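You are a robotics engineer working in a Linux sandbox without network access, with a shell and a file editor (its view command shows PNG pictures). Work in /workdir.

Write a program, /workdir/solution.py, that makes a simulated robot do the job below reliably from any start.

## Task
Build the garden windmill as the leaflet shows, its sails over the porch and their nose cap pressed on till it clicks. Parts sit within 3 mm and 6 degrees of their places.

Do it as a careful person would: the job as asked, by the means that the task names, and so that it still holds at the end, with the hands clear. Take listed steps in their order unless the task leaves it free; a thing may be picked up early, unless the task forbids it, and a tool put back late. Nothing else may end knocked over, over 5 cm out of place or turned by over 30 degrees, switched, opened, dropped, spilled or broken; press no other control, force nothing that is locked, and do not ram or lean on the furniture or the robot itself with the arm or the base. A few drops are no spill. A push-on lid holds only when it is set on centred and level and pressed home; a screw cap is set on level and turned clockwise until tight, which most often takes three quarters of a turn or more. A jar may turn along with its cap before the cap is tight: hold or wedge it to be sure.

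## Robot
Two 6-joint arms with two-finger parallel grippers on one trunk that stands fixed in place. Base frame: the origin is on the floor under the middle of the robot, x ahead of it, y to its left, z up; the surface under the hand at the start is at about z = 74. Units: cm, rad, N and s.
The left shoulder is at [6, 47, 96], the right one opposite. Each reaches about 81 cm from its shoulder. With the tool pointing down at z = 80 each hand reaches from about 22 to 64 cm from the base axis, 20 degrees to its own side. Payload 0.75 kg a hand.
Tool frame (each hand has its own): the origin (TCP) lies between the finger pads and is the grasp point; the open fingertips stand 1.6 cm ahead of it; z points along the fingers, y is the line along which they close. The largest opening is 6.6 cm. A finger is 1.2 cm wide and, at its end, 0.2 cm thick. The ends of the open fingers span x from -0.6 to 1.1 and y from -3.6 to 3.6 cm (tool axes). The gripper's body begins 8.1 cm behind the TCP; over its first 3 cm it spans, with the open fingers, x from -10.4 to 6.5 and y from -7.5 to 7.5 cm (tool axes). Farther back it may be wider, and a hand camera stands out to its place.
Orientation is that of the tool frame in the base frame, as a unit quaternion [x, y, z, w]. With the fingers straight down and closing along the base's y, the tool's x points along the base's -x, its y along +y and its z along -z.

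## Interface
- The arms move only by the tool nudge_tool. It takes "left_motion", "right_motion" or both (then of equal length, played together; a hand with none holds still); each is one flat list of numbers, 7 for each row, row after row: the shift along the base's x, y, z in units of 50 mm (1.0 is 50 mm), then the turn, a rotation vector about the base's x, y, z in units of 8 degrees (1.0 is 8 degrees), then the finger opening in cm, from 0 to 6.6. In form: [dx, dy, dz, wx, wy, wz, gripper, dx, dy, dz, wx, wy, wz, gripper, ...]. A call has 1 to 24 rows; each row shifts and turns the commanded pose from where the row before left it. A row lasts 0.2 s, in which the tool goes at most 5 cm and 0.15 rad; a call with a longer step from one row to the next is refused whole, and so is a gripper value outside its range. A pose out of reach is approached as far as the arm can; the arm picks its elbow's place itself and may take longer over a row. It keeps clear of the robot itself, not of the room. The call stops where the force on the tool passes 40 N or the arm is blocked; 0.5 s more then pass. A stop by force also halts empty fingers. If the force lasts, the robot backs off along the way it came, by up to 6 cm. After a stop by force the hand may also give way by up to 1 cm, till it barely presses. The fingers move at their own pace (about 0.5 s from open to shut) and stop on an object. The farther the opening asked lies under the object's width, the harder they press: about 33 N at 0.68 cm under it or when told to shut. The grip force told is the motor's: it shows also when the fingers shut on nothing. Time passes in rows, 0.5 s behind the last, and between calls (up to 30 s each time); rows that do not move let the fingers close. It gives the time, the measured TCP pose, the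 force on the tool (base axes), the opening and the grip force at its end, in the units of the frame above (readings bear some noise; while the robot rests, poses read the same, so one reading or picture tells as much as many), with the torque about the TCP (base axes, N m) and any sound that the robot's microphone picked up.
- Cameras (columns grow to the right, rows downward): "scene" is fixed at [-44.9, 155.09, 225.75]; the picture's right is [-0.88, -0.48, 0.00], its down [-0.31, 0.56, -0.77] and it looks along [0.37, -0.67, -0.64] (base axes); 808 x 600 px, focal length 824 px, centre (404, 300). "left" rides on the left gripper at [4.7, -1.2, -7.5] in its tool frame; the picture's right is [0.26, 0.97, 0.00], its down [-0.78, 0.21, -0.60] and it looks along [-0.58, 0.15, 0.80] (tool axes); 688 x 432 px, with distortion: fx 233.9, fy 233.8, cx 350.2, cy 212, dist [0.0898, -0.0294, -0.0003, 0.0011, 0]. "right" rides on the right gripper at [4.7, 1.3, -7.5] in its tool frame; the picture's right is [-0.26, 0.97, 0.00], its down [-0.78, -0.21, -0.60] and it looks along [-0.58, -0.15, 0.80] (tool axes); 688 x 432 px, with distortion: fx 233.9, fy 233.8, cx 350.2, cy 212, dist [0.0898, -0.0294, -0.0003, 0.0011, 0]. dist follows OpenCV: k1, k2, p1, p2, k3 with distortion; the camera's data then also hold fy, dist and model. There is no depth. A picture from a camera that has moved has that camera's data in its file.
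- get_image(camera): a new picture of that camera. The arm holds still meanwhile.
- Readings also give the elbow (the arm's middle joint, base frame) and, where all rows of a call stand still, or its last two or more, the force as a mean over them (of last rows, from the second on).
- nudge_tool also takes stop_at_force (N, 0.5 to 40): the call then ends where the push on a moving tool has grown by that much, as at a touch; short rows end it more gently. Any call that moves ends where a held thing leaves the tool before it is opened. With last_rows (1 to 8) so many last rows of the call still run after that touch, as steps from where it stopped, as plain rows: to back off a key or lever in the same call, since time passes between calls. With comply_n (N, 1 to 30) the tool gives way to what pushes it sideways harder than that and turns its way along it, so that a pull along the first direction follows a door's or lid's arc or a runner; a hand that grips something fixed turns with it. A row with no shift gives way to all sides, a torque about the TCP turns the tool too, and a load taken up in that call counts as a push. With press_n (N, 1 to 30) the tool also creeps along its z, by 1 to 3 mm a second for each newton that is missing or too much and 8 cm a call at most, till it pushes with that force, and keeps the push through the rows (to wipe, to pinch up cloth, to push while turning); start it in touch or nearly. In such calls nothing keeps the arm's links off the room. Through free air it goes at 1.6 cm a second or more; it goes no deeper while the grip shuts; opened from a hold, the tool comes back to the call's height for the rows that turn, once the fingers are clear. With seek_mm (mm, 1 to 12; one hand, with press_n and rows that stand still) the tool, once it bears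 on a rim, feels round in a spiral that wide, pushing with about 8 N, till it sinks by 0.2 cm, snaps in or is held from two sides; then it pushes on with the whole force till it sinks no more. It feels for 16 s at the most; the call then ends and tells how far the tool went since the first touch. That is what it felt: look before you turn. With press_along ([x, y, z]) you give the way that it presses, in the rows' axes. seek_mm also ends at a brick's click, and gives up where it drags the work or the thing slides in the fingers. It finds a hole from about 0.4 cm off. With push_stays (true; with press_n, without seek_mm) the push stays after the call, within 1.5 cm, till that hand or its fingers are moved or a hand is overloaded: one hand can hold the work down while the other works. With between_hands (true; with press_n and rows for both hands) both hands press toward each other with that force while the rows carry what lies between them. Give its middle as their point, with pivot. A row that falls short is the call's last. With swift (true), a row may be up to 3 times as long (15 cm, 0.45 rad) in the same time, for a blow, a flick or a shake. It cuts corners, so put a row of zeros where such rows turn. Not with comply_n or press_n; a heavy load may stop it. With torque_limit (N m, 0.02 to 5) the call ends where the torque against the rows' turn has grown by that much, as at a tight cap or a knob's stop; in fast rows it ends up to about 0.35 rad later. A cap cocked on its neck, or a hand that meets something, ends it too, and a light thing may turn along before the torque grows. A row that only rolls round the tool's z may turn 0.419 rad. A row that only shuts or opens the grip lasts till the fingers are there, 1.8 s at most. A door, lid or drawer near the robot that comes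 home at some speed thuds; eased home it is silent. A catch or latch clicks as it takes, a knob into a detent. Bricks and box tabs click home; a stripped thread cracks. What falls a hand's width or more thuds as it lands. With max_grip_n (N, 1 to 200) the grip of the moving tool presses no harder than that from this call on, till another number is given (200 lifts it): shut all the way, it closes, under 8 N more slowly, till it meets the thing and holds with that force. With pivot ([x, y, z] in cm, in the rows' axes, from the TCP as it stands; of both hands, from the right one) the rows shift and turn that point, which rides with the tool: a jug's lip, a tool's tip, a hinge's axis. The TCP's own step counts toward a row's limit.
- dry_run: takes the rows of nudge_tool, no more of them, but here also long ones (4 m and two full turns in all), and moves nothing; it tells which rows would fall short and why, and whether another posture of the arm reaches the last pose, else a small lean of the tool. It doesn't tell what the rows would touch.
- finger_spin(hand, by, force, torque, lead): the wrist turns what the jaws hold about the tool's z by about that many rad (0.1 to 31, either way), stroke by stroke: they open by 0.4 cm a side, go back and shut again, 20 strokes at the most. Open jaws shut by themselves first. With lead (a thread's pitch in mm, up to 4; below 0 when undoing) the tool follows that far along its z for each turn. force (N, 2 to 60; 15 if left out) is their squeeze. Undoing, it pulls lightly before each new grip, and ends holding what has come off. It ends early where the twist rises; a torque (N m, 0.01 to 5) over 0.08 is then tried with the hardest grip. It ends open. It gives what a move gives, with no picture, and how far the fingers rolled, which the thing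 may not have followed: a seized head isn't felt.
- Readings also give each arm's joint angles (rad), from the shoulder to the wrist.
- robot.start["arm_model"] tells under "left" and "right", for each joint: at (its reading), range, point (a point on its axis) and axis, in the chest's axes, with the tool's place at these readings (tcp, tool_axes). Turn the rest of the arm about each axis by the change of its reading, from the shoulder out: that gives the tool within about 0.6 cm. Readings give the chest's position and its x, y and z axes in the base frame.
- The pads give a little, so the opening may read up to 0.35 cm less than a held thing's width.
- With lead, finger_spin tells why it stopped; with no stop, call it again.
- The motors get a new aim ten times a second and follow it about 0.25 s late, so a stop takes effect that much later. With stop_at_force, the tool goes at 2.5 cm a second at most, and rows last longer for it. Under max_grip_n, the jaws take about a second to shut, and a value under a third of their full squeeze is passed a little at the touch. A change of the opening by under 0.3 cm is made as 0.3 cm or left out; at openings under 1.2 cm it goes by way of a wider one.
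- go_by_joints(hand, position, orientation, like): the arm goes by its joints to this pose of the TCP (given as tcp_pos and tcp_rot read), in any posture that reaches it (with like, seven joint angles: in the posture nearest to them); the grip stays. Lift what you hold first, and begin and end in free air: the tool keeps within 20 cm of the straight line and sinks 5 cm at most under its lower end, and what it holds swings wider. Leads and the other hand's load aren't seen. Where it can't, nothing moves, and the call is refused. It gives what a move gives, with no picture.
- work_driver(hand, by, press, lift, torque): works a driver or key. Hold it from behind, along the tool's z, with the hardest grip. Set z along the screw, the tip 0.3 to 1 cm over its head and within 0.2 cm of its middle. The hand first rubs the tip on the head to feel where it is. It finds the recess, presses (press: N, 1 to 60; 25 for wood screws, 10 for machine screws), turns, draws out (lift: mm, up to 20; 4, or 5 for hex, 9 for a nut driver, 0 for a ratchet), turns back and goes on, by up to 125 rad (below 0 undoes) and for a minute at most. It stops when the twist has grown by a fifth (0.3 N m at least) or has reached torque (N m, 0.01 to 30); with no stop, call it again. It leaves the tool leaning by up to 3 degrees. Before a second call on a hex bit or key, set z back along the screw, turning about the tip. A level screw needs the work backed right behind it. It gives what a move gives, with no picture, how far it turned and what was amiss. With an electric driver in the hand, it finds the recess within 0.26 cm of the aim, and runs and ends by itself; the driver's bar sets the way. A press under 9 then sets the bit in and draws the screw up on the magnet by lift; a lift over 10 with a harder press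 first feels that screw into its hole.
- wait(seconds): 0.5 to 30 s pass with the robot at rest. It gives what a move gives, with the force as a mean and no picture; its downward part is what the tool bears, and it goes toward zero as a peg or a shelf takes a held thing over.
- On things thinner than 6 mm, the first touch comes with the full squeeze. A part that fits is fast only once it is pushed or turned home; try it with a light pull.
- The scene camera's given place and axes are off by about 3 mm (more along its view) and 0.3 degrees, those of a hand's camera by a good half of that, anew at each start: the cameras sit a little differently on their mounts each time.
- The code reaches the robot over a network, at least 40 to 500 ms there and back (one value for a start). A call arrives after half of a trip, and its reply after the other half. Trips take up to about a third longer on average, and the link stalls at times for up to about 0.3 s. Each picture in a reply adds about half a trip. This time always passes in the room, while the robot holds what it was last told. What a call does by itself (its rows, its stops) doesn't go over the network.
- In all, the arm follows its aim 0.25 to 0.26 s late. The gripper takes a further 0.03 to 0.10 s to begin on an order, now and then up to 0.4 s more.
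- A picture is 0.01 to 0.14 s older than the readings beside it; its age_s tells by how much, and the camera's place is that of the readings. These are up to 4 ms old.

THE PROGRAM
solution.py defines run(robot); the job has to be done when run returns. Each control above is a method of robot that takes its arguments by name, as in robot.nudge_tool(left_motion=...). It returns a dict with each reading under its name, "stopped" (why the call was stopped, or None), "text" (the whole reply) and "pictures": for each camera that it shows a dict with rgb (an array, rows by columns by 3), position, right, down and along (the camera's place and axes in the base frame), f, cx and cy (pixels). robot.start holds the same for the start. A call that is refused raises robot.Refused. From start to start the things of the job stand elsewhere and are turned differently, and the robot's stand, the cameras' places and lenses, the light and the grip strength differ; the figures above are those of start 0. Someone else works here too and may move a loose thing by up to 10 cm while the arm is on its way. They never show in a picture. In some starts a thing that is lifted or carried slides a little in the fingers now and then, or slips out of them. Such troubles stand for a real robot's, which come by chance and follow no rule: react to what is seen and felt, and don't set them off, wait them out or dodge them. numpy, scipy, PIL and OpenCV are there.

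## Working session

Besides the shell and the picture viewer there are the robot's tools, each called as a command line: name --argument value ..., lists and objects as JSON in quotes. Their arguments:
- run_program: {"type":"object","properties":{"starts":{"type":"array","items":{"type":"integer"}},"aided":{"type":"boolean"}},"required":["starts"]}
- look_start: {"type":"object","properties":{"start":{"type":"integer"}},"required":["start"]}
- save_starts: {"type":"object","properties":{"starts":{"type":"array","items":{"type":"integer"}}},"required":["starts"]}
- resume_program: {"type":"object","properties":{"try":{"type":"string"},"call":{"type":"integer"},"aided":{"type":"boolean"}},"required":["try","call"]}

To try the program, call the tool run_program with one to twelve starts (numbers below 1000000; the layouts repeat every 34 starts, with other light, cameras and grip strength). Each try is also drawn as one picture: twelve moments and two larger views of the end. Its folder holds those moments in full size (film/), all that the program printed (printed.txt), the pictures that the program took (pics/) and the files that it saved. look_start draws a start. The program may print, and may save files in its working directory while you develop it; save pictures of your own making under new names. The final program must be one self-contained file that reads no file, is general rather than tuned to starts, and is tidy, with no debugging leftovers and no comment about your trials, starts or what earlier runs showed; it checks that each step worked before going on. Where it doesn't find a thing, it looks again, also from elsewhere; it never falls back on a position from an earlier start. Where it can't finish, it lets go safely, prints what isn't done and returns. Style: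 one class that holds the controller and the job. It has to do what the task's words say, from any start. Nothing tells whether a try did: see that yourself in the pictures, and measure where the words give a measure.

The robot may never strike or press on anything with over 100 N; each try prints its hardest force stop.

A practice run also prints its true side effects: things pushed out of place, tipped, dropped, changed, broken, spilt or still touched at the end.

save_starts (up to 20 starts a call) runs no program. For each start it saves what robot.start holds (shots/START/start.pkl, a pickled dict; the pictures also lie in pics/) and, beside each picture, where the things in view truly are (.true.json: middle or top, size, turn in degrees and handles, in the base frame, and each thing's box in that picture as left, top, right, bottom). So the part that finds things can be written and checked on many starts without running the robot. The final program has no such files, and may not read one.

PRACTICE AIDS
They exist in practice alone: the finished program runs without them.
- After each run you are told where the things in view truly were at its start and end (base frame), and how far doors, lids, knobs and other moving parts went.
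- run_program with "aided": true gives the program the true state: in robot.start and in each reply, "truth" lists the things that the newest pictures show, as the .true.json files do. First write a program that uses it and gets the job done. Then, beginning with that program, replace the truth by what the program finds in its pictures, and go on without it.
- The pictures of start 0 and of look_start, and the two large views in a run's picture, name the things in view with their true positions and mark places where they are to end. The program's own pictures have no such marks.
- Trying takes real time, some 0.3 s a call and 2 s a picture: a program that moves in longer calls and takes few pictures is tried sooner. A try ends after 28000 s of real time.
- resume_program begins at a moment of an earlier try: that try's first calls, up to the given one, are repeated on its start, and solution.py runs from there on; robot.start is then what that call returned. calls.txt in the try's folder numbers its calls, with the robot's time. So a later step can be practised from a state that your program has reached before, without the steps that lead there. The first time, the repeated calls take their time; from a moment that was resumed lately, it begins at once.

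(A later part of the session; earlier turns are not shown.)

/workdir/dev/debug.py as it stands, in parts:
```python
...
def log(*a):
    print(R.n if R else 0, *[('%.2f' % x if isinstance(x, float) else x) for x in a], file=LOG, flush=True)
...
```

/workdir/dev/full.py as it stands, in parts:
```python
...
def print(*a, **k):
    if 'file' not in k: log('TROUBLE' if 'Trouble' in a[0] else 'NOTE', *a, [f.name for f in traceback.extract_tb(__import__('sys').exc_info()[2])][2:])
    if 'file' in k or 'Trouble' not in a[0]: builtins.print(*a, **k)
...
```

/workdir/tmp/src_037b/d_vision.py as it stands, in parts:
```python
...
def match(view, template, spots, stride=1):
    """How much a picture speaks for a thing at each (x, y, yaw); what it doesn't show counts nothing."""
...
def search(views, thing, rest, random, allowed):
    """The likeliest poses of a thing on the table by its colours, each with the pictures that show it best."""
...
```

View /workdir/tmp/a.png

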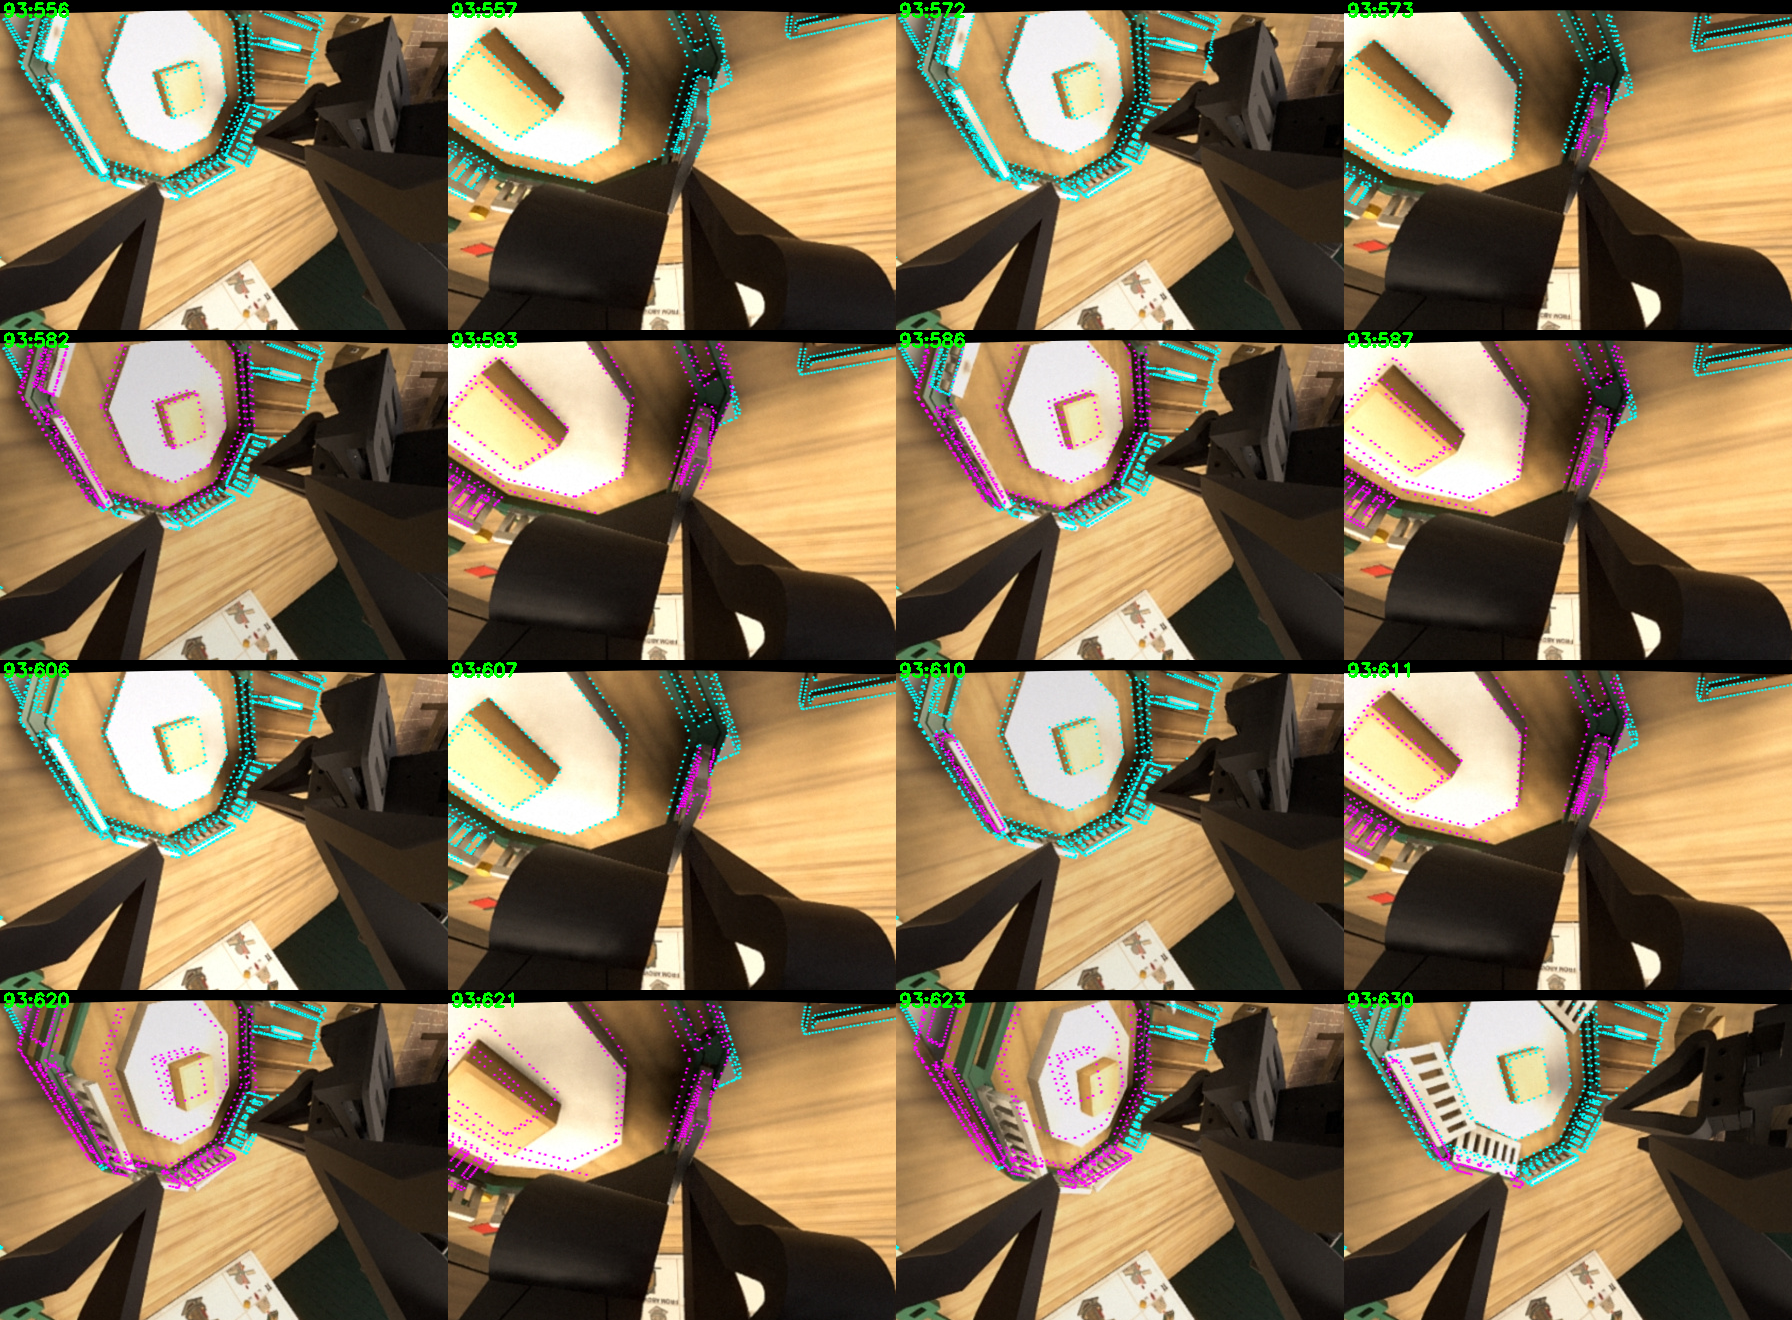

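```bash
cd /workdir && cat > dev/ups.py <<'EOF'
import glob,re,sys,numpy as np
rows=[];holds=0;lost=0
for f in sorted(sum((glob.glob('/workdir/runs/%s_start*/log.txt'%r) for r in sys.argv[1:]),[])):
    run=f.split('/')[-2].replace('_start','_'); cur=None
    for l in open(f):
        l=re.sub(' +',' ',l)
        m=re.match(r'(\d+) plan railing (\d) to (\w+) skew \S+ (\w+)',l)
        if m: cur=dict(n=m[2],hand=m[4],seq=[],c=m[1],ups=0,lost=0,held=False); holds+=1; continue
        if not cur: continue
        if ' held ' in l: cur['held']=True; cur['seq'].append('|')
        m=re.match(r'(\d+) look (\w+)(.*)',l)
        if m:
            q=re.search(r'rai%s:(\d+)'%cur['n'],m[3]); d=re.search(r'dec:(\d+)',m[3])
            cur['seq'].append(('o' if m[2]==cur['hand'] else 'w')+(q[1] if q else '-')+('!' if d and int(d[1])<25 and cur['held'] else ''))
            cur['lost']+=bool(d and int(d[1])<25 and cur['held'])
        m=re.match(r'(\d+) (upset|jump) railing %s .*\[(.*)\]'%cur['n'],l)
        if m: v=np.array(m[3].split(),float); cur['seq'].append('%s(%.1f %.1f %.2f)'%(m[2][0].upper(),v[0],v[2],v[4])); cur['ups']+=1
        if re.match(r'\d+ left railing',l):
            if cur['ups'] or cur['lost']: print(run,cur['c'],cur['n'],' '.join(cur['seq'][2:])[:175])
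            lost+=cur['lost']>0; cur=None
print(holds,lost)
EOF
python dev/ups.py 040 041 | cut -c1-190; sed -n '/^def fit_body/,/^def support/p' src/d_vision.py | head -5
```

```text
040_101 224 3 o46 | o36 w38 o39 w40 o45 w37 o51 J(0.0 0.1 0.00) w34 o40 w31 o48 o63 w46
040_101 347 8 o36 | o38 w45 o38 w37 o36 w38 o32 w33 o26 w37 o20 U(0.0 0.1 -0.00) w34 o31 w32 o32 w37 o31 w37 o23 w28 o22 w28 o26 w34 o35 o50 w41
040_72 377 7 o35 | o38 J(0.0 0.0 -0.01) w29 o36 w42 o30 U(0.1 0.0 -0.01) w57 o29 w41 o26 U(-0.0 0.0 -0.00) w56 o34 U(0.0 0.2 -0.01) w38 o24 U(-0.1 -0.1 0.07) w43 o31 U(0.5 0.3 -0.05) w48 o
040_72 427 2 o46 | o44 w52 o47 w45 o41 w47 o40 w42 o40 w45 o42 U(-0.0 0.1 -0.00) w38 o41 w45 o50 o57 w52
040_73 338 2 o48 | o51 w50 o52 U(-0.0 0.2 0.00) w36 o51 w10 o49 w15 o54 U(0.0 -0.2 -0.02) w38 o58 o64 w43
040_74 339 8 o59 | U(0.0 0.0 -0.00) o50 o45 o50 o46 o46 o62 o57
040_74 523 2 o32 | o30 w48 o23 w57 o28 w57 o34 w57 o28 w56 o36 U(-0.0 0.0 -0.00) w51 o25 w48 o28 w49 o28 o55 w59
040_74 572 5 o47 | o41 w22 o39 w38 o47 w36 o41 w40 o48 w41 o39 U(0.1 0.0 -0.03) o72 w40
040_74 683 4 o43 | o52 w31 o53 w37 o57 w37 o58 w37 o56 w37 o58 w25 o60 w30 o57 U(0.0 0.0 0.00) o77 w24
040_75 153 3 o47 | o43 w62 o44 w34 o48 w37 o49 w34 o43 w33 o47 U(-0.0 0.1 -0.00) w36 o45 w34 o50 w31 o55 o73 w29
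040_75 276 1 o32 | o24 w39 o25 w44 o26 w48 o31 w42 o22 U(0.0 0.1 0.00) w39 o22 w38 o22 o51 w46
040_75 361 8 o44 | o43 w30 o44 w39 o51 w42 o41 U(-0.1 -0.0 0.00) w44 o37 w41 o39 U(0.0 0.1 -0.01) w38 o39 w43 o42 w41 o49 w44 o45 o63 w53
040_76 229 1 o40 | o48 w61 o50 w33 o50 w30 o45 w30 o43 w32 o42 U(-0.0 0.1 0.00) w32 o46 w34 o44 w36 o49 o75 w48
040_76 365 8 o37 | o29 w54 o30 U(0.1 -0.0 -0.01) w39 o26 w36 o31 w34 o32 w34 o30 w33 o36 w33 o37 o49 w47
040_76 410 3 o44 | o51 w35 o51 w39 o50 w38 o51 w35 o49 U(0.0 0.1 -0.00) w44 o48 w43 o51 o75 w53
040_76 452 7 o34 | o24 w24 o24 U(0.5 -0.2 -0.10) w38 o23 J(-0.1 -0.4 0.10) w46 o32 w25 o27 w25 o24 w29 o22 w22 o31 o65 w30
040_76 621 5 o46 | o63 w23 o62 w29 o62 w26 o58 w27 o58 w24 o62 w26 o62 U(0.0 -0.1 -0.02) o76 w26
040_77 414 2 o39 | o31 w49 o31 U(-0.1 0.1 0.01) w56 o32 w44 o31 U(-0.0 0.1 0.00) w56 o30 w32 o23 U(-0.0 0.1 -0.01) w50 o24 w46 o27 o44 w58
040_77 458 7 o40 | o43 w37 o42 U(0.4 -0.3 -0.00) w54 o23 U(-0.4 0.2 0.01) w56 o29 w35 o39 w39 o38 U(0.1 0.2 -0.01) w58 o30 U(-0.0 0.0 0.01) w32 o29 U(0.5 0.0 -0.05) w52 o35 U(-0.4 0.1 0.04
040_77 511 3 o35 | o33 w26 o33 w35 o30 w36 o27 U(-0.0 0.1 0.00) w40 o22 w38 o25 w38 o26 w33 o29 o47 w48
040_78 225 2 o24 | o21 w29 o19 U(-0.0 -0.1 -0.00) w32 o22 w23 o21 w23 o22 w23 o22 w25 o17 w27 o19 w29 o20 o44 w38
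040_78 461 7 o53 | o48 w21 o48 w28 o47 w27 o46 w24 o52 w24 o49 w21 o49 w25 o47 U(-0.0 -0.0 -0.00) o78 w21
040_79 435 8 o44 | o43 w39 o42 w38 o37 w34 o33 w37 o38 J(0.0 -0.3 -0.05) w47 o23 w19 o34 w18 o36 w19 o35 w29 o33 w34 o31 w31 o33 w17 o33 J(-0.1 -0.3 -0.00) w30 o25 J(-0.1 0.2 0.07) w29 o33
040_80 303 8 o49 | o49 w63 o43 w38 o45 w40 o47 w40 o51 w40 o50 U(0.0 -0.0 -0.02) o66 w36
040_80 375 7 o41 | o41 w32 o44 w40 o40 w39 o39 w44 o38 w42 o27 w22 o25 w20 o33 U(-0.1 -0.2 0.12) w42 o32 o47 w49
040_80 422 3 o37 | o33 w36 o34 w37 o31 w39 o29 w37 o29 w43 o30 U(-0.0 0.1 0.01) w40 o20 w40 o19 w43 o19 o44 w37
040_81 442 6 o51 | o43 U(0.4 -0.3 -0.00) w36 o38 w38 o31 w31 o32 w33 o36 w38 o37 w39 o41 w38 o42 w27 o33 U(-0.5 0.1 0.03) w36 o43 w41 o46 w40 o50 w39 o47 w40 o49 w41 o48 w44 o51 w42 o53 o5
040_98 233 8 o28 | o33 U(0.2 0.1 -0.01) w39 o27 w31 o22 w24 o26 w29 o24 o46 w44
041_82 367 8 o34 | o34 U(-0.3 0.1 -0.08) w43 o14 U(0.2 -0.1 -0.03) w42 o21 J(-0.7 0.1 -0.02) w47 o21 U(0.5 -0.1 -0.11) w36 o10 w10 o14 w15! o16! J(0.7 -0.0 0.14) w50 o38 U(-0.1 -0.1 0.01) 
041_82 459 8 o45 | o3! w10! o5! o26! | o27! U(0.5 0.0 -0.12) w48! o23! w49! o20! w50! o25! w52! o28! w50! o28! w50! o29! o11! w10!
041_83 236 2 o33 | o27 w14 o31 w25 o18 w20 o23 w21 o24 w24 o24 w25 o23 w19 o19 U(-0.1 -0.2 -0.00) w32 o23 w17 o26 w21 o24 w23 o21 w16 o20 w17 o18 w19 o20 w16 o24 w19 o24 U(-0.1 0.3 -0.03) 
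041_83 325 2 o27 | o20 w28 o27 U(-0.0 -0.4 0.00) w32 o19 w36 o14 w38 o26 w37 o19 w27 o13 U(-0.0 0.1 0.00) w34 o19 w35 o14 w35 o13 w37 o15 w24 o20 w30 o14 w32 o16 w37 o13 w34 o17 w35 o17 w3
041_83 458 3 o54 | o48 w23 o49 w32 o49 w29 o47 w30 o46 w28 o46 U(-0.0 0.2 -0.00) w33 o39 w22 o45 w27 o42 w31 o42 w30 o45 w31 o43 w22 o43 w19 o48 o57 w34
041_84 599 7 o35 | o29 J(-0.2 0.2 -0.04) w25 o11 o6 | o12 w6 o10 w6 o10 w13 o14 w8 o9 w16 o10 w20 o9 w11 o9 w18 o12 w12 o20 U(0.1 0.3 0.13) w32 o31 w36 o31 w28 o31 o53 w37
041_84 729 3 o28 | o32 w32 o30 w46 o24 w45 o35 w47 o26 w43 o35 U(-0.0 0.1 -0.00) w43 o26 w47 o25 w47 o26 w45 o26 o32 w49
041_85 223 1 o50 | o48 w59 o48 w35 o48 w37 o49 w33 o48 U(-0.0 0.1 0.01) w38 o47 w41 o46 o66 w43
041_88 267 1 o51 | o48 w62 o47 U(0.0 -0.3 -0.00) w35 o42 U(-0.0 0.3 -0.00) w33 o41 w33 o53 w35 o49 w37 o52 o60 w51
041_88 339 8 o37 | o30 U(-0.0 0.0 0.00) w38 o25 w34 o33 w35 o28 U(0.0 0.0 0.00) w33 o31 w27 o25 w28 o30 w29 o33 o54 w36
041_88 419 7 o38 | o31 U(0.1 -0.0 -0.03) w49 o30 w26 o38 U(0.2 -0.2 -0.07) w34 o35 U(-0.3 0.1 0.08) w48 o33 w19 o35 w17 o26 w15 o39 o52 w52
041_90 335 8 o51 | o37 U(0.5 -0.2 -0.06) w37 o47 w48 o55 w53 o57 o73 w57
041_90 488 3 o34 | o35 w42 o36 w50 o37 w48 o35 w49 o25 w46 o27 w44 o27 w48 o27 w48 o36 w48 o36 U(-0.0 0.1 -0.01) w53 o32 w52 o23 o58 w55
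041_90 645 5 o47 | o58 w32 o55 w32 o49 w36 o51 w34 o55 w36 o42 w25 o46 w27 o45 U(0.0 -0.1 -0.01) o71 w29
041_91 279 1 o52 | o31 o37 o45 U(-0.0 0.0 0.00) o48 o43 o66
041_91 307 2 o35 | o31 w31 o29 w42 o30 w36 o25 U(-0.0 0.0 0.00) w32 o29 U(0.7 -0.1 -0.12) w42 o35 o47 w45
041_92 444 7 o49 | o48 w43 o50 w42 o53 U(0.0 0.0 0.00) w39 o49 w31 o50 w37 o50 o70 w43
041_92 483 4 o31 | o30 w37 o30 U(0.0 -0.1 -0.01) w43 o22 w29 o20 w24 o20 w26 o21 U(-0.1 -0.0 0.02) o70 w40
041_93 386 7 o55 | o52 w50 o53 U(-0.1 0.1 -0.01) w43 o49 w41 o49 w42 o53 w41 o49 w45 o52 o57 w50
041_93 468 6 o43 | o44 w34 o45 U(-0.1 -0.2 -0.01) w32 o43 w24 o48 w30 o49 w25 o51 U(0.1 0.2 -0.01) w32 o45 w27 o42 w32 o39 w32 o39 w38 o41 o44 w43
041_93 525 4 o20 | o36 w36 o38 w33 o24 w31 o25 w30 o25 w35 o29 w30 o16 U(-0.0 0.5 -0.02) w32 o15 w36 o12 w38 o6 w39 o10 w29 o10 w27! o8! w29! o5! w39 o11 w37 o11! w32 o9 w29! o9! w36 o7 w2
193 3
def fit_body(view, bodies, spread, random):
    """Fits the first body to the picture; None if too little of it shows."""
    (thing, pose), drift = bodies[0], np.zeros(6)
    edges = visible_edges(view, bodies)
    for turn in range(5):
```

```bash
cd /workdir && sed -n 1,255p src/d_vision.py
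```

```text
# ---------------------------------------------------------------- pictures

SIGHTS = np.array([(np.sin(lean) * np.cos(a), np.sin(lean) * np.sin(a), np.cos(lean))
                   for lean, count in ((0, 1), (22 * DEG, 8), (42 * DEG, 12), (60 * DEG, 16))
                   for a in np.arange(count) * 2 * np.pi / count])


def tones(rgb):
    """Brightness and two colour differences, scaled for finding edges."""
    r, g, b = rgb[..., 0], rgb[..., 1], rgb[..., 2]
    total = r + g + b + 60
    return np.stack([total / 520, 3.5 * (r - g) / total, 1.6 * (r + g - 2 * b) / total], -1)


def plain_tones(rgb):
    """Like tones, but blur mixes these evenly, so that edges stay where they are."""
    return (rgb / np.float32(255)) ** 1.4 @ np.array([(1, 3, 1.5), (1, -3, 1.5), (1, 0, -3)], np.float32)


def project(view, points):
    return points[..., :2] / np.maximum(points[..., 2:], 1e-3) * view.f + view.centre


def rays_of(view, pixels):
    return np.c_[(pixels - view.centre) / view.f, np.ones(len(pixels))]


def on_level(view, pixels, height):
    """Where the rays through these pixels meet a level plane."""
    rays, eye = rays_of(view, pixels) @ view.pose[:3, :3].T, place_of(view.pose)
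    return eye + rays * ((height - eye[Z]) / np.minimum(rays[:, Z], -1e-3))[:, None]


def find_table(views):
    """The pose of the table top: that at which wood gives way to something else all along its rim."""
    grid = np.stack(np.meshgrid(np.arange(0.0, 120), np.arange(-100.0, 101), [TABLE]), -1)[:, :, 0]
    wood, seen = 0, np.float32(0.01)
    for view in views:
        pixels = project(view, apply(inv(view.pose), grid))
        wood, seen = wood + lookup(np.sqrt(view.wood) * view.free, pixels), seen + lookup(view.free, pixels)
    wood = np.where(seen > 1, wood / seen, np.nan)
    rim = np.array([(x, y, 0) for t in np.linspace(-0.97, 0.97, 40) for side in (1, -1) for x, y in ((side, t), (t, side))])
    best = np.array([58.0, 0, 0])
    for step in (1.5, 0.4):
        stances = best + step * np.mgrid[-12:13, -18:19, -15:16].reshape(3, -1).T * (1, 1, DEG)
        inner, outer = (lookup(wood, (apply(standing(stances), rim * TABLE_HALF + by * np.trunc(rim)) - grid[0, 0])[..., :2])
                        for by in (-step - 0.3, step + 0.3))
        best = stances[np.nansum(inner - outer, 1).argmax()]
    return standing(best)


def ahead(points):
    """Whether points lie where the table roughly is."""
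    return (points[..., X] > 19) & (points[..., X] < 88) & (np.abs(points[..., Y]) < 68)


def lookup(image, pixels):
    flat = np.clip(pixels, -9, 9999).astype(np.float32).reshape(len(pixels), -1, 2)
    return cv2.remap(image, flat, None, cv2.INTER_LINEAR).reshape(pixels.shape[:-1] + image.shape[2:])


def blank_out(view, mask, corners, margin):
    """Strikes a convex solid, given in the camera's axes, from a mask."""
    front, back = corners[corners[:, Z] >= 0.3], corners[corners[:, Z] < 0.3][:, None]
    if len(front):
        cut = back + (front - back) * ((0.3 - back[..., Z]) / (front[:, Z] - back[..., Z]))[..., None]
        hull = cv2.convexHull(project(view, np.vstack([front, cut.reshape(-1, 3)])).round().astype(np.int32))
        cv2.fillConvexPoly(mask, hull, 0)
        cv2.polylines(mask, [hull], True, 0, 2 * margin + 1)


def camera_pose(picture):
    pose = move(*picture["position"])
    pose[:3, :3] = Rotation.from_matrix(np.array([picture[k] for k in ("right", "down", "along")]).T).as_matrix()
    return pose


def develop(picture):
    """A picture without lens distortion, with its tones and its light as judged by the table top."""
    f, centre = picture["f"], np.array([picture["cx"], picture["cy"]])
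    lens, ideal = (np.array([[f, 0, centre[0]], [0, fy, centre[1]], [0, 0, 1]]) for fy in (picture.get("fy", f), f))
    inner = np.pad(np.ones(np.subtract(picture["rgb"].shape[:2], 8), np.uint8), 4)
    rgb, free = (cv2.undistort(image, lens, np.array(picture.get("dist", np.zeros(5))), None, ideal)
                 for image in (np.asarray(picture["rgb"], np.uint8), inner))
    view = Bag(rgb=rgb, f=f, centre=centre, pose=camera_pose(picture), free=free * inner, light=np.ones(3),
               tone=tones(cv2.GaussianBlur(rgb.astype(np.float32), (0, 0), 0.6)),
               plain=cv2.GaussianBlur(plain_tones(rgb), (0, 0), 0.6))
    pixels = np.argwhere(free[::8, ::8])[:, ::-1] * 8
    wood = rgb[pixels[:, 1], pixels[:, 0]].astype(float)
    wood = wood[ahead(on_level(view, pixels, TABLE)) & (wood[:, 0] > 90) & (wood[:, 1] > 1.1 * wood[:, 2])]
    if len(wood) > 30:
        view.light = np.percentile(wood, 55, axis=0) / PAINTS["table"]
    view.wood = likeness(view, view.tone, np.array(PAINTS["table"]), np.float32(1))
    return view


def cast(bodies, rays):
    """Depth, paint, normal and body number where each ray first meets a (solids, pose) of the list."""
    hit = Bag(depth=np.full(len(rays), np.inf), paint=np.zeros((len(rays), 3)) + PAINTS["table"],
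              normal=np.zeros((len(rays), 3)), body=np.full(len(rays), -1))
    for number, (solids, pose) in enumerate(bodies):
        eye, along = place_of(inv(pose)), rays @ pose[:3, :3] + 1e-12
        a, b = (solids.low - eye) / along, (solids.high - eye) / along
        near = np.flatnonzero(np.minimum(a, b).max(1).clip(0) < np.minimum(np.maximum(a, b).min(1), hit.depth))
        if not len(near):
            continue
        slope = solids.planes[:, :3] @ along[near].T + 1e-12
        reach = -(solids.planes[:, :3] @ eye + solids.planes[:, 3])[:, None] / slope
        entries = np.where(slope < 0, reach, -np.inf)
        entry = np.maximum.reduceat(entries, solids.first)
        leave = np.minimum.reduceat(np.where(slope > 0, reach, np.inf), solids.first)
        entry[(entry >= leave) | (entry <= 0)] = np.inf
        solid, depth = entry.argmin(0), entry.min(0)
        face = ((entries == depth) & (solids.owner[:, None] == solid)).argmax(0)
        first = depth < hit.depth[near]
        near = near[first]
        hit.depth[near], hit.paint[near], hit.body[near] = depth[first], solids.paints[solid[first]], number
        hit.normal[near] = solids.planes[face[first], :3] @ pose[:3, :3].T
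    return hit


def shaded(hit, up):
    """The colours of a cast under light from above, and how much each surface faces that light."""
    facing = np.where(hit.body < 0, 1, np.clip(hit.normal @ up, -0.2, 1))
    lit = np.maximum(facing, facing * (2 - facing))
    return hit.paint * (SIDE_LIGHT + (1 - SIDE_LIGHT) * lit[:, None]), facing


def likeness(view, seen, colours, facing):
    """From 0 to 1: how well the tones seen agree with these colours in the picture's light."""
    due = tones(np.minimum(colours * view.light, 255)).astype(np.float32)
    slack = (0.32 - 0.14 * facing).astype(np.float32)
    miss = (np.log((seen[..., 0] + 1e-3) / due[..., 0]) / slack) ** 2
    miss += ((seen[..., 1] - due[..., 1]) / (0.06 + 0.25 * np.abs(due[..., 1] - 0.24))) ** 2
    miss += ((seen[..., 2] - due[..., 2]) / (0.07 + 0.15 * np.abs(due[..., 2] - 0.47))) ** 2
    return 1 / (1 + 0.25 * miss) ** 2


def gloss_likeness(view, seen, colours, facing):
    """Like likeness, for paint, whose tops may be pale with glare."""
    glare = 85 * (facing > 0.9)[..., None]
    return np.maximum(likeness(view, seen, colours, facing), 0.6 * likeness(view, seen, colours + glare, facing))


def templates(thing, rest):
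    """For each line of sight, points on and around a thing that rests so.

    A row holds the point, the thing's colour there or next to it, how much that surface faces the light,
    whether the point is on the thing, and whether it bears the key paint.
    """
    key = rest.round(2).tobytes()
    if key not in thing.templates:
        corners, rows, random = apply(rest, thing.corners), [], np.random.default_rng(0)
        middle = (corners.min(0) + corners.max(0)) / 2
        for sight in SIGHTS:
            eye = move(*(middle + (30 + thing.radius) * sight)) @ spin(Z, np.arctan2(sight[Y], sight[X]))
            eye = eye @ spin(Y, np.arccos(sight[Z]) + np.pi)
            flat = project(Bag(f=1, centre=0), apply(inv(eye), corners))
            step = np.sqrt(np.ptp(flat, axis=0).prod()) / 36
            halo = round(0.012 / step) + 1
            grid = np.stack(np.meshgrid(*(np.arange(low - 2 * halo * step, high + 2 * halo * step, step)
                                          for low, high in zip(flat.min(0), flat.max(0))), [1.0]), -1)
            hit = cast([(thing, inv(eye) @ rest)], grid.reshape(-1, 3))
            away, nearest = distance_transform_edt(hit.body.reshape(grid.shape[:2]) < 0, return_indices=True)
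            away, nearest = away.ravel(), np.ravel_multi_index(nearest, away.shape).ravel()
            used = np.flatnonzero((away == 0) | ((away > halo) & (away <= 2 * halo)))
            colours, facing = shaded(hit, eye[Z, :3])
            _, group, sizes = np.unique(hit.paint[used] @ (1, 1e3, 1e6) + 0.5 * (facing[used] > 0.5),
                                        return_inverse=True, return_counts=True)
            share = np.cumsum(sizes[np.sort(group)] ** -0.5)
            order = np.lexsort((random.random(len(used)), group))
            drawn = used[order[np.searchsorted(share, (np.arange(120) + 0.5) / 120 * share[-1])]]
            source = nearest[drawn]
            rows.append(np.c_[apply(eye, grid.reshape(-1, 3)[drawn] * hit.depth[source, None]), colours[source],
                              facing[source], away[drawn] == 0, (hit.paint[drawn] == PAINTS[thing.key]).all(1)])
        thing.templates[key] = np.array(rows, np.float32)
    return thing.templates[key]


def match(view, template, spots, stride=1):
    """How much a picture speaks for a thing at each (x, y, yaw); what it doesn't show counts nothing."""
    poses = inv(view.pose) @ standing(spots)
    toward_eye = -np.einsum("nij,ni->nj", poses[:, :3, :3], place_of(poses)) - template[0, :, :3].mean(0)
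    rows = template[(toward_eye @ SIGHTS.T).argmax(1), ::stride]
    pixels = project(view, apply(poses.astype(np.float32), rows[..., :3]))
    like = gloss_likeness(view, lookup(view.tone, pixels), rows[..., 3:6], rows[..., 6])
    ground = lookup(view.ground, pixels)
    vote = 0.6 * (like - ground - 0.02) / (like + ground + 0.02) + 0.4 * (like - ground)
    return (np.where(rows[..., 7] > 0, vote, -np.maximum(vote, 0)) * lookup(view.unclaimed, pixels)).mean(1)


def search(views, thing, rest, random, allowed):
    """The likeliest poses of a thing on the table by its colours, each with the pictures that show it best."""
    template = templates(thing, rest)
    marks = template[template[..., 8] > 0]
    typical = marks[marks[:, 6].argsort()[[len(marks) // 3, len(marks) * 5 // 6]]]
    seeds, scores = [np.zeros((0, 3))], [np.zeros(0)]
    for view in views:
        like = np.maximum(*(gloss_likeness(view, view.tone[::2, ::2], mark[3:6], mark[6]) for mark in typical))
        like = (like - view.ground[::2, ::2]) * view.unclaimed[::2, ::2]
        pixels = np.argwhere(like > 0.1)[:, ::-1] * 2
        pixels = pixels[allowed(on_level(view, pixels, TABLE + marks[:, Z].mean()))]
        if not len(pixels):
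            continue
        _, cell, crowd = np.unique(pixels // 24 @ (1, 99), return_inverse=True, return_counts=True)
        chance = like[pixels[:, 1] // 2, pixels[:, 0] // 2].astype(float) ** 2 / np.sqrt(crowd[cell])
        count = min(8 * len(pixels), 800 + 3000 // len(views))
        pixels = pixels[random.choice(len(pixels), count, p=chance / chance.sum())]
        mark, yaw = marks[random.integers(len(marks), size=count), None, :3], random.uniform(-np.pi, np.pi, count)
        places = on_level(view, pixels, TABLE + mark[:, 0, Z]) - apply(spin(Z, yaw), mark)[:, 0]
        seeds.append(np.c_[places[:, :2], yaw])
        scores.append(np.where(allowed(places), match(view, template, seeds[-1], 3), -1))
    seeds = np.vstack(seeds)[np.argsort(-np.concatenate(scores))]
    spread = np.array([0.5 + 0.15 * thing.radius, 0.5 + 0.15 * thing.radius, 0.12 + 1 / thing.radius])

    def shown(view, spot):
        return lookup(view.unclaimed, project(view, apply(inv(view.pose) @ standing(spot), template[0, :, :3]))).mean()

    while len(seeds):
        near = length(seeds[:, :2] - seeds[0, :2]) < 2 + 0.6 * thing.radius
        spots, seeds = seeds[near][:6], seeds[~near]
        nearest = sorted(views, key=lambda view: -shown(view, spots[0]) / length(place_of(view.pose - standing(spots[0]))))[:3]
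        for scale in (1, 0.8, 0.6, 0.4, 0.3, 0.2, 0.12, 0.07):
            tries = np.repeat(spots[:max(1, round(6 * scale))], 20, axis=0)
            tries[1:] += random.normal(size=tries[1:].shape) * spread * scale
            tries = np.vstack([tries, spots[0] + np.outer(np.arange(1, 8), (0, 0, np.pi / 4))])
            score = sum(match(view, template, tries) for view in nearest)
            spots = tries[np.argsort(-score)]
        yield Bag(score=score.max() / (0.3 + sum(shown(view, spots[0]) for view in nearest)), pose=standing(spots[0]) @ rest,
                  views=[view for view in nearest if shown(view, spots[0]) > 0.25])


def visible_edges(view, bodies):
    """The edges of the first body that should show, with the change of tone due across each."""
    thing, pose = bodies[0]
    points, tangents = apply(pose, thing.points), thing.tangents @ pose[:3, :3].T
    flat = points[:, :2] / np.maximum(points[:, 2:], 1e-3)
    along = tangents[:, :2] - flat * tangents[:, 2:]
    span = length(along) * 0.16 * view.f / np.maximum(points[:, Z], 1e-3)
    span *= (points[:, Z] > 2) & (lookup(view.free, project(view, points)) > 0)
    pitch = max(2.5, span.sum() / 900)
    used = np.flatnonzero(np.diff(np.cumsum(span) // pitch, prepend=0))
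    used = used[cast(bodies, np.c_[flat[used], np.ones(len(used))]).depth > 0.998 * points[used, Z] - 0.03]
    points, flat, along = points[used], flat[used], unit(along[used])
    normals = np.c_[-along[:, 1], along[:, 0]]
    beside = np.vstack([flat + pixels / view.f * normals for pixels in (-1.5, -0.05, 0.05, 1.5)])
    hit = cast(bodies, np.c_[beside, np.ones(len(beside))])
    due = np.split(tones(np.minimum(shaded(hit, view.pose[Z, :3])[0] * view.light, 270)), 4)
    paint, normal, body = (np.split(values, 4) for values in (hit.paint, hit.normal, hit.body))
    step = (due[3] + due[2] - due[1] - due[0]) / 2
    smooth = (paint[1] == paint[2]).all(1) & ((normal[1] * normal[2]).sum(1) > 0.85)
    shows = (((due[3] - due[0]) * (due[2] - due[1])).sum(1) > 0.005) & ~smooth
    points, normals = points[shows], normals[shows]
    slope = np.c_[normals, -(normals * flat[shows]).sum(1)] * view.f / points[:, 2:] @ pose[:3, :3]
    return Bag(pixels=project(view, points), normals=normals, step=step[shows], level=(due[1] + due[2])[shows, 0] / 2,
```

```bash
cd /workdir && sed -n 255,391p src/d_vision.py; cat dev/lib.py; grep -n -i -A7 "def railing" src/b_models.py
```

```text
    return Bag(pixels=project(view, points), normals=normals, step=step[shows], level=(due[1] + due[2])[shows, 0] / 2,
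               outer=np.minimum(body[1], body[2])[shows] < 0, due=np.minimum(np.square(step[shows]).sum(1) / 0.05, 1),
               shadowed=np.interp(length(points), (13, 20), (0.7, 0.2)), motion=np.c_[slope, np.cross(apply(inv(pose), points), slope)])


def changes_across(image, edges, reach):
    """The pixels at each half step across each edge, and how much the image changes there."""
    line = edges.pixels[:, None] + np.arange(-reach - 1, reach + 1.1, 0.5)[:, None] * edges.normals[:, None]
    along = edges.normals[:, None, ::-1] * (1, -1)
    profile = sum(lookup(image, line + side * along) for side in (-0.7, 0.7)) / 2
    return line[:, 2:-2], profile[:, 4:] - profile[:, :-4]


def edge_strength(view, edges, reach):
    """From 0 to 1 at each half pixel across each edge: how much the picture shows that edge there."""
    line, change = changes_across(view.tone, edges, reach)
    change[..., 0] *= np.clip(edges.level[:, None] / (lookup(view.tone, line)[..., 0] + 1e-3), 1, 2)
    size, hue = length(change), edges.step[:, None, 1:]
    agreement = np.clip((change * unit(edges.step)[:, None]).sum(-1) / (size + 1e-6), 0, 1) ** 2
    by_hue = np.clip(((change[..., 1:] * hue).sum(-1) + 0.01) / (0.4 * np.square(hue).sum(-1) + 0.01), 0, 1)
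    size *= np.maximum(np.maximum(agreement, by_hue * edges.shadowed[:, None]), 0.15 * edges.outer[:, None])
    size *= lookup(view.free, line)
    return size ** 2 / (size ** 2 + (0.04 + 0.18 * length(edges.step))[:, None] ** 2)


def rough_fit(view, edges, spread, random):
    """The twist, drawn from this covariance, that lays most edges on edges of the picture."""
    root = np.linalg.cholesky(spread + 1e-12 * np.eye(6))
    motion = edges.motion @ root
    scatter = np.percentile(length(motion), 80)
    reach = int(min(3.5 * scatter + 2, 36))
    some = slice(None, None, len(motion) // 130 + 1)
    strength = edge_strength(view, Bag(**{key: value[some] for key, value in vars(edges).items()}), reach)
    best, scale, rows = np.zeros((1, 6)), 1.3, np.arange(len(strength))
    while scale * scatter > 0.4:
        blurred = cv2.GaussianBlur(strength, (0, 1), max(0.6 * scale * scatter, 0.5))
        tries = np.vstack([best, best[random.integers(len(best), size=400)] + scale * random.normal(size=(400, 6))])
        columns = np.clip(np.rint(2 * (tries @ motion[some].T + reach)), 0, 4 * reach).astype(int)
        score = blurred[rows, columns].mean(1) * np.exp(-0.006 * np.square(tries).sum(1))
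        best, scale = tries[np.argsort(-score)[:6]], 0.6 * scale
    return root @ best[0]


def fine_fit(view, edges, spread, drift):
    """Robust least squares on the edges near by, for a body that has gone `drift` from its prior.

    Gives the further twist, what the picture alone tells of it, and the share of edges found.
    The seventh unknown is how far bright surfaces bleed over dark ones.
    """
    strength, size = edge_strength(view, edges, 3), length(changes_across(view.plain, edges, 3)[1])
    a, b, c = size[:, :-2], size[:, 1:-1], size[:, 2:]
    peak = (b > a) & (b >= c)
    offsets = np.arange(-2.5, 2.6, 0.5) + 0.25 * (c - a) / np.maximum(2 * b - a - c, 1e-6) * peak
    motion = np.c_[edges.motion, np.tanh(2 * edges.step[:, 0])]
    prior = np.zeros((7, 7))
    prior[:6, :6], prior[6, 6] = inv(spread + 1e-10 * np.eye(6)), 1 / 0.15 ** 2
    step, rows = np.zeros(7), np.arange(len(motion))
    for width in (2.0, 1.4, 1.0, 0.8, 0.8):
        weights = peak * strength[:, 1:-1] / (1 + ((offsets - (motion @ step)[:, None]) / width) ** 2) ** 2
        chosen = weights.argmax(1)
        weighted = motion.T * weights[rows, chosen] * 1.5
        information, pull = weighted @ motion, weighted @ offsets[rows, chosen]
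        step = np.linalg.solve(information + prior, pull - prior[:, :6] @ drift)
    seen = weights.max(1)
    share = information[:6, 6] / (information[6, 6] + prior[6, 6])
    return Bag(step=step[:6], information=information[:6, :6] - np.outer(share, information[6, :6]),
               pull=pull[:6] - share * pull[6], weights=seen, quality=seen.sum() / np.maximum(seen, edges.due).sum(),
               pixels=edges.pixels + offsets[rows, chosen, None] * edges.normals)


def fit_body(view, bodies, spread, random):
    """Fits the first body to the picture; None if too little of it shows."""
    (thing, pose), drift = bodies[0], np.zeros(6)
    edges = visible_edges(view, bodies)
    for turn in range(5):
        if len(edges.pixels) < 10:
            return None
        if turn == 0 and np.einsum("ij,jk,ik->i", edges.motion, spread, edges.motion).mean() > 1:
            step = rough_fit(view, edges, spread, random)
        else:
            fit = fine_fit(view, edges, spread, drift)
            step = fit.step
            if turn == 4 or np.abs(edges.motion @ step).max() < 1.2:
                fit.pull, fit.step, fit.edges = fit.pull + fit.information @ drift, drift + step, edges
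                return fit
        drift = drift + step
        edges = visible_edges(view, [(thing, pose @ twist(drift))] + bodies[1:])


def support(fit):
    """How much of a picture's edges a fit accounts for; an edge claimed twice counts once."""
    crowd = np.exp(-np.square(fit.pixels[:, None] - fit.pixels).sum(-1) / 8) @ fit.weights
    return (fit.weights ** 2 / (crowd + 1e-6)).sum()


def far_fit(view, bodies, noise, upset, least, random):
    """The move of the first body, by up to several times an upset, that accounts for clearly more edges, or None."""
    (thing, pose), (spread, axes), found = bodies[0], upset, None
    for step in random.normal(size=(60, 6)) * spread * (3, 3, 3, 2, 2, 2):
        jump = axes @ twist(step) @ inv(axes)
        root = adjoint(inv(jump) @ axes) * spread
        fit = fit_body(view, [(thing, pose @ jump)] + bodies[1:], noise + root @ root.T, random)
        if fit and fit.quality > 0.35 and fit.quality * support(fit) > least:
            least, found = fit.quality * support(fit), jump @ twist(fit.step)
    return found


def edge_credit(view, bodies):
    """How many of the first body's edges show in the picture, less a share of those that should."""
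    edges = visible_edges(view, bodies)
    return (edge_strength(view, edges, 1).max(1) - 0.25 * edges.due).sum() if len(edges.due) else 0


def mismatches(view, scenes, region):
    """How badly each of several scenes, drawn over a part of the picture and lit face by face as that is, agrees with it."""
    outside = np.ones_like(view.free)
    blank_out(view, outside, region, 3)
    x, y, width, height = cv2.boundingRect((view.free > outside).astype(np.uint8))
    if width * height < 30:
        return np.zeros(len(scenes))
    stride = int(np.sqrt(width * height) / 110) + 1
    window = np.s_[y:y + height:stride, x:x + width:stride]
    used, seen = (view.free > outside)[window], view.tone[window]
    rays, misses = rays_of(view, np.mgrid[window][::-1].reshape(2, -1).T), []
    for bodies in scenes:
        hit = cast(bodies, rays)
        colours = np.minimum(shaded(hit, view.pose[Z, :3])[0].reshape(seen.shape) * view.light, 255)
        faces = np.unique((hit.normal.round(2) @ (1, 1e3, 1e6))[used.ravel()], return_inverse=True)[1]
        for due, real in zip(np.moveaxis(colours, -1, 0), view.rgb[window][used].T):
            due[used] *= np.clip((np.bincount(faces, real) + 500) / (np.bincount(faces, due[used]) + 500), 0.5, 1.4)[faces]
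        real, due = (cv2.GaussianBlur(image.mean(2) * used + 1, (0, 0), 14 / stride) for image in (view.rgb[window], colours))
        colours *= (real / due)[..., None]
        miss = np.square(seen - tones(cv2.GaussianBlur(colours, (0, 0), 1.0 / stride))).sum(-1)
        misses.append(stride ** 2 * (miss / (miss + 0.3))[used].sum() - 8 * edge_credit(view, bodies))
    return np.array(misses)


import os
os.environ.setdefault('OPENBLAS_NUM_THREADS','1')
import glob,pickle,time,sys,json
exec(compile(''.join(open(f).read() for f in sorted(glob.glob('/workdir/src/*.py'))),'/workdir/tmp/all.py','exec'))
open('/workdir/tmp/all.py','w').write(''.join(open(f).read() for f in sorted(glob.glob('/workdir/src/*.py'))))
np.set_printoptions(precision=2,suppress=True,linewidth=200)
def sdir(s): return glob.glob(f'/workdir/runs/01[567]_start{s}')[0]
def sheet(ims,cols,size,name='/workdir/tmp/a.png'):
    out=[]
    for im in ims:
        s=min(size[0]/im.shape[1],size[1]/im.shape[0]); im=cv2.resize(im,None,fx=s,fy=s,interpolation=cv2.INTER_AREA)
        out.append(cv2.copyMakeBorder(im,0,max(0,size[1]-im.shape[0]),0,max(0,size[0]-im.shape[1]),0)[:size[1],:size[0]])
    while len(out)%cols: out.append(np.zeros_like(out[0]))
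    cv2.imwrite(name,np.vstack([np.hstack(out[i:i+cols]) for i in range(0,len(out),cols)]))
def draw(rgb,pts,box=None,scale=2,label=''):
    """pts: list of (pixels, weights)"""
    if box is None: box=np.array([0,0,rgb.shape[1],rgb.shape[0]])
    box=np.array(box)
    im=cv2.resize(rgb[box[1]:box[3],box[0]:box[2],::-1],None,fx=scale,fy=scale,interpolation=cv2.INTER_CUBIC)
    for uv,w in pts:
        for i,p in enumerate((uv-box[:2]+.5)*scale-.5):
            cv2.circle(im,tuple(int(round(v*16)) for v in p),16,(255,255,0) if w is None or w[i]>0.25 else (255,0,255),-1,cv2.LINE_AA,4)
    cv2.putText(im,label,(4,18),0,.6,(0,255,0),2)
    return im
TRUE={'windmill foot':'foot','porch':'porch','stage deck':'deck','white railing':'railing','large thatched storey':'large','medium thatched storey':'medium','small thatched storey':'small','green cap floor':'floor','windshaft':'shaft','cap roof':'roof','cream sail pair':'cream','red sail pair':'red','red finial':'finial','yellow nose cap':'nose','nose cap':'nose'}
class Fake:
    def __init__(s,n):
        s.start=pickle.load(open(f'/workdir/shots/{n}/start.pkl','rb')); s.k={'left':0,'right':0}; s.n=n; s.truth={}
    def get_image(s,camera):
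        r=pickle.load(open(f'{sdir(s.n)}/{camera}{s.k[camera]}.pkl','rb')); s.k[camera]+=1
        for t in r['truth']:
            s.truth[TRUE.get(t['name'],t['name'])]=upright(*t['centre'][:2],t['foot_top_z'][0],t['yaw']*DEG)
            if t['name'] not in TRUE: s.other=t
        return r
def overlay(w,v,scale=2,box=None,label='',names=None):
    pts=[]; v.pose=w.camera(v.hand,v.joints)
    for n in names or w.parts:
        e=visible_edges(v,w.scene_of(v,n))
        if len(e.pixels)>3: pts.append((e.pixels,edge_strength(v,e,1).max(1)))
    return draw(v.rgb,pts,box,scale,label)
def state(run,call=None):
    d='/workdir/runs/'+run.replace('_','_start'); f=d+'/state%04d.pkl'%call if call else sorted(glob.glob(d+'/state*.pkl'))[-1]
    w=Windmill.__new__(Windmill); n,d=pickle.load(open(f,'rb')); vars(w).update(d)
    w.failures = getattr(w, 'failures', [])
    for a in w.arms.values(): a.push = np.resize(a.push, 6)
    for n, p in w.parts.items():
        if hasattr(p, 'seated'): p.seat = 'SEATS' if p.seated else 'HOLDERS' if p.on in FIXTURES else None; del p.seated
        p.model, p.seat = MODELS[n], p.seat and (SEATS[p.seat[1]] if isinstance(p.seat, tuple) else globals()[p.seat][n])
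    return w
def why(w,st,show=10):
    names=[next((n for n,m in MODELS.items() if m.bulk is o[0]),'?') for o in st.obstacles]
    for i in np.argsort(st.table.ravel())[:show]:
        h,k,g=np.unravel_index(i,st.table.shape); G=st.thing.grips[g]; hand=HANDS[h]
        if np.isinf(st.table[h,k,g]): break
        Q=w.joints_for(hand,drawn_back(st.tools[k,g],st.out,np.array([0,.4,1])[:,None]*STAND_OFF))
        c={n:w.clearance(hand,Q,hand_balls(G.opening),o,True).min() for n,o in [('-',[]),('self',[(st.thing.bulk,st.poses[k])])]+[(n,[o]) for n,o in zip(names,st.obstacles)]}
        n=min(c,key=c.get); print(hand,k,'w',G.width,'tilt',round(np.arcsin(G.pose[Z,X])/DEG),'cost %.2f'%st.table[h,k,g],n,round(c[n],2),Q[0])
def saved(f):
    """a view and a stand-in belief from a saved look"""
    if '/' not in f: r,c=f.rsplit('_',1); f='/workdir/runs/%s/v%04d.pkl'%(r.replace('_','_start'),int(c))
    d=pickle.load(open(f,'rb')); rgb=np.ascontiguousarray(cv2.imread(f[:-3]+'jpg')[...,::-1])
    v=Bag(rgb=rgb,f=d['f'],centre=d['centre'],pose=d['pose'],light=d['light'],hand=d['hand'],free=cv2.imdecode(d['free'],0),arm=d['arm'],parts=d['parts'],q={n:q for n,_,q in d['pts']},
          tone=tones(cv2.GaussianBlur(rgb.astype(np.float32),(0,0),0.6)),plain=cv2.GaussianBlur(plain_tones(rgb),(0,0),0.6))
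    v.whole=cv2.erode((rgb.max(2)>0).astype(np.uint8),np.ones((9,9)),borderValue=0)
    v.jaws=[(JAW,inv(v.arm.mount)@np.diag([1,s,1,1])@move(y=v.arm.width/2)) for s in (1,-1)]
    v.wood=likeness(v,v.tone,np.array(PAINTS['table']),np.float32(1))
    w=Windmill.__new__(Windmill); w.parts={n:Bag(model=MODELS[n],pose=p,hand=None) for n,p in d['parts'].items()}; w.random=np.random.default_rng(0)
    return w,v
def grips(w,st):
  for k in range(min(len(st.poses),4)):
    print(k,place_of(st.poses[k]),*[[(G.width,round(np.arcsin(G.pose[Z,X])/DEG)) for g,G in enumerate(st.thing.grips) if np.isfinite(st.table[h,k,g]) and w.has_room(st,h,k,g)][:12] for h in (0,1)])
def st0(run):
    d='/workdir/runs/'+run.replace('_','_start'); f=sorted(glob.glob(d+'/state*.pkl'))[0]
    w=Windmill.__new__(Windmill); n,d=pickle.load(open(f,'rb')); vars(w).update(d)
    for n, p in w.parts.items(): p.model, p.seat = MODELS[n], p.seat and (SEATS[p.seat[1]] if isinstance(p.seat, tuple) else globals()[p.seat][n])
    return w
def topmap(w,scale=5,label=''):
    im=np.full((int(80*scale),int(150*scale),3),255,np.uint8)
    px=lambda p:np.c_[(75-p[:,1])*scale,(92-p[:,0])*scale].astype(np.int32)
    cv2.polylines(im,[px(apply(w.table,np.array([(1,1,0),(1,-1,0),(-1,-1,0),(-1,1,0)])*TABLE_HALF))],True,(0,0,0))
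    cv2.line(im,(0,int((92-17.8)*scale)),(im.shape[1],int((92-17.8)*scale)),(255,0,0))
    for n in sorted(w.parts,key=lambda n:w.pose_of(n)[2,3]):
        for c,_ in MODELS[n].bulk.shapes:
            h=cv2.convexHull(px(apply(w.pose_of(n),c))); cv2.fillConvexPoly(im,h,[min(255,v)*.9 for v in PAINTS[MODELS[n].key][::-1]]); cv2.polylines(im,[h],True,(0,0,0))
    cv2.putText(im,label,(4,18),0,.6,(0,0,255),2)
    return im
135:def railing_model():
136-    balusters = [(post(0.42, 0.37, 1.1, 2.62) + (0.82 * k, 0, 0), "white") for k in range(-3, 4)]
137-    return model([(stub(5.4, 0.5, -1.1, 0) * (1, 1, -1), "white"), (post(5.4, 0.48, 2.62, 3.2), "white")] + balusters,
138-                 "white", 2, [post(5.4, 0.5, 0, 3.2)],
139-                 grip(BY_Y, 0.5, 2.55, LEANS[:9]) + grip(BY_X, 5.4, 2.6, LEANS[:9], spare=0.8, cost=1.5))
140-
141-
142-def storey_model(width, height, window):
```

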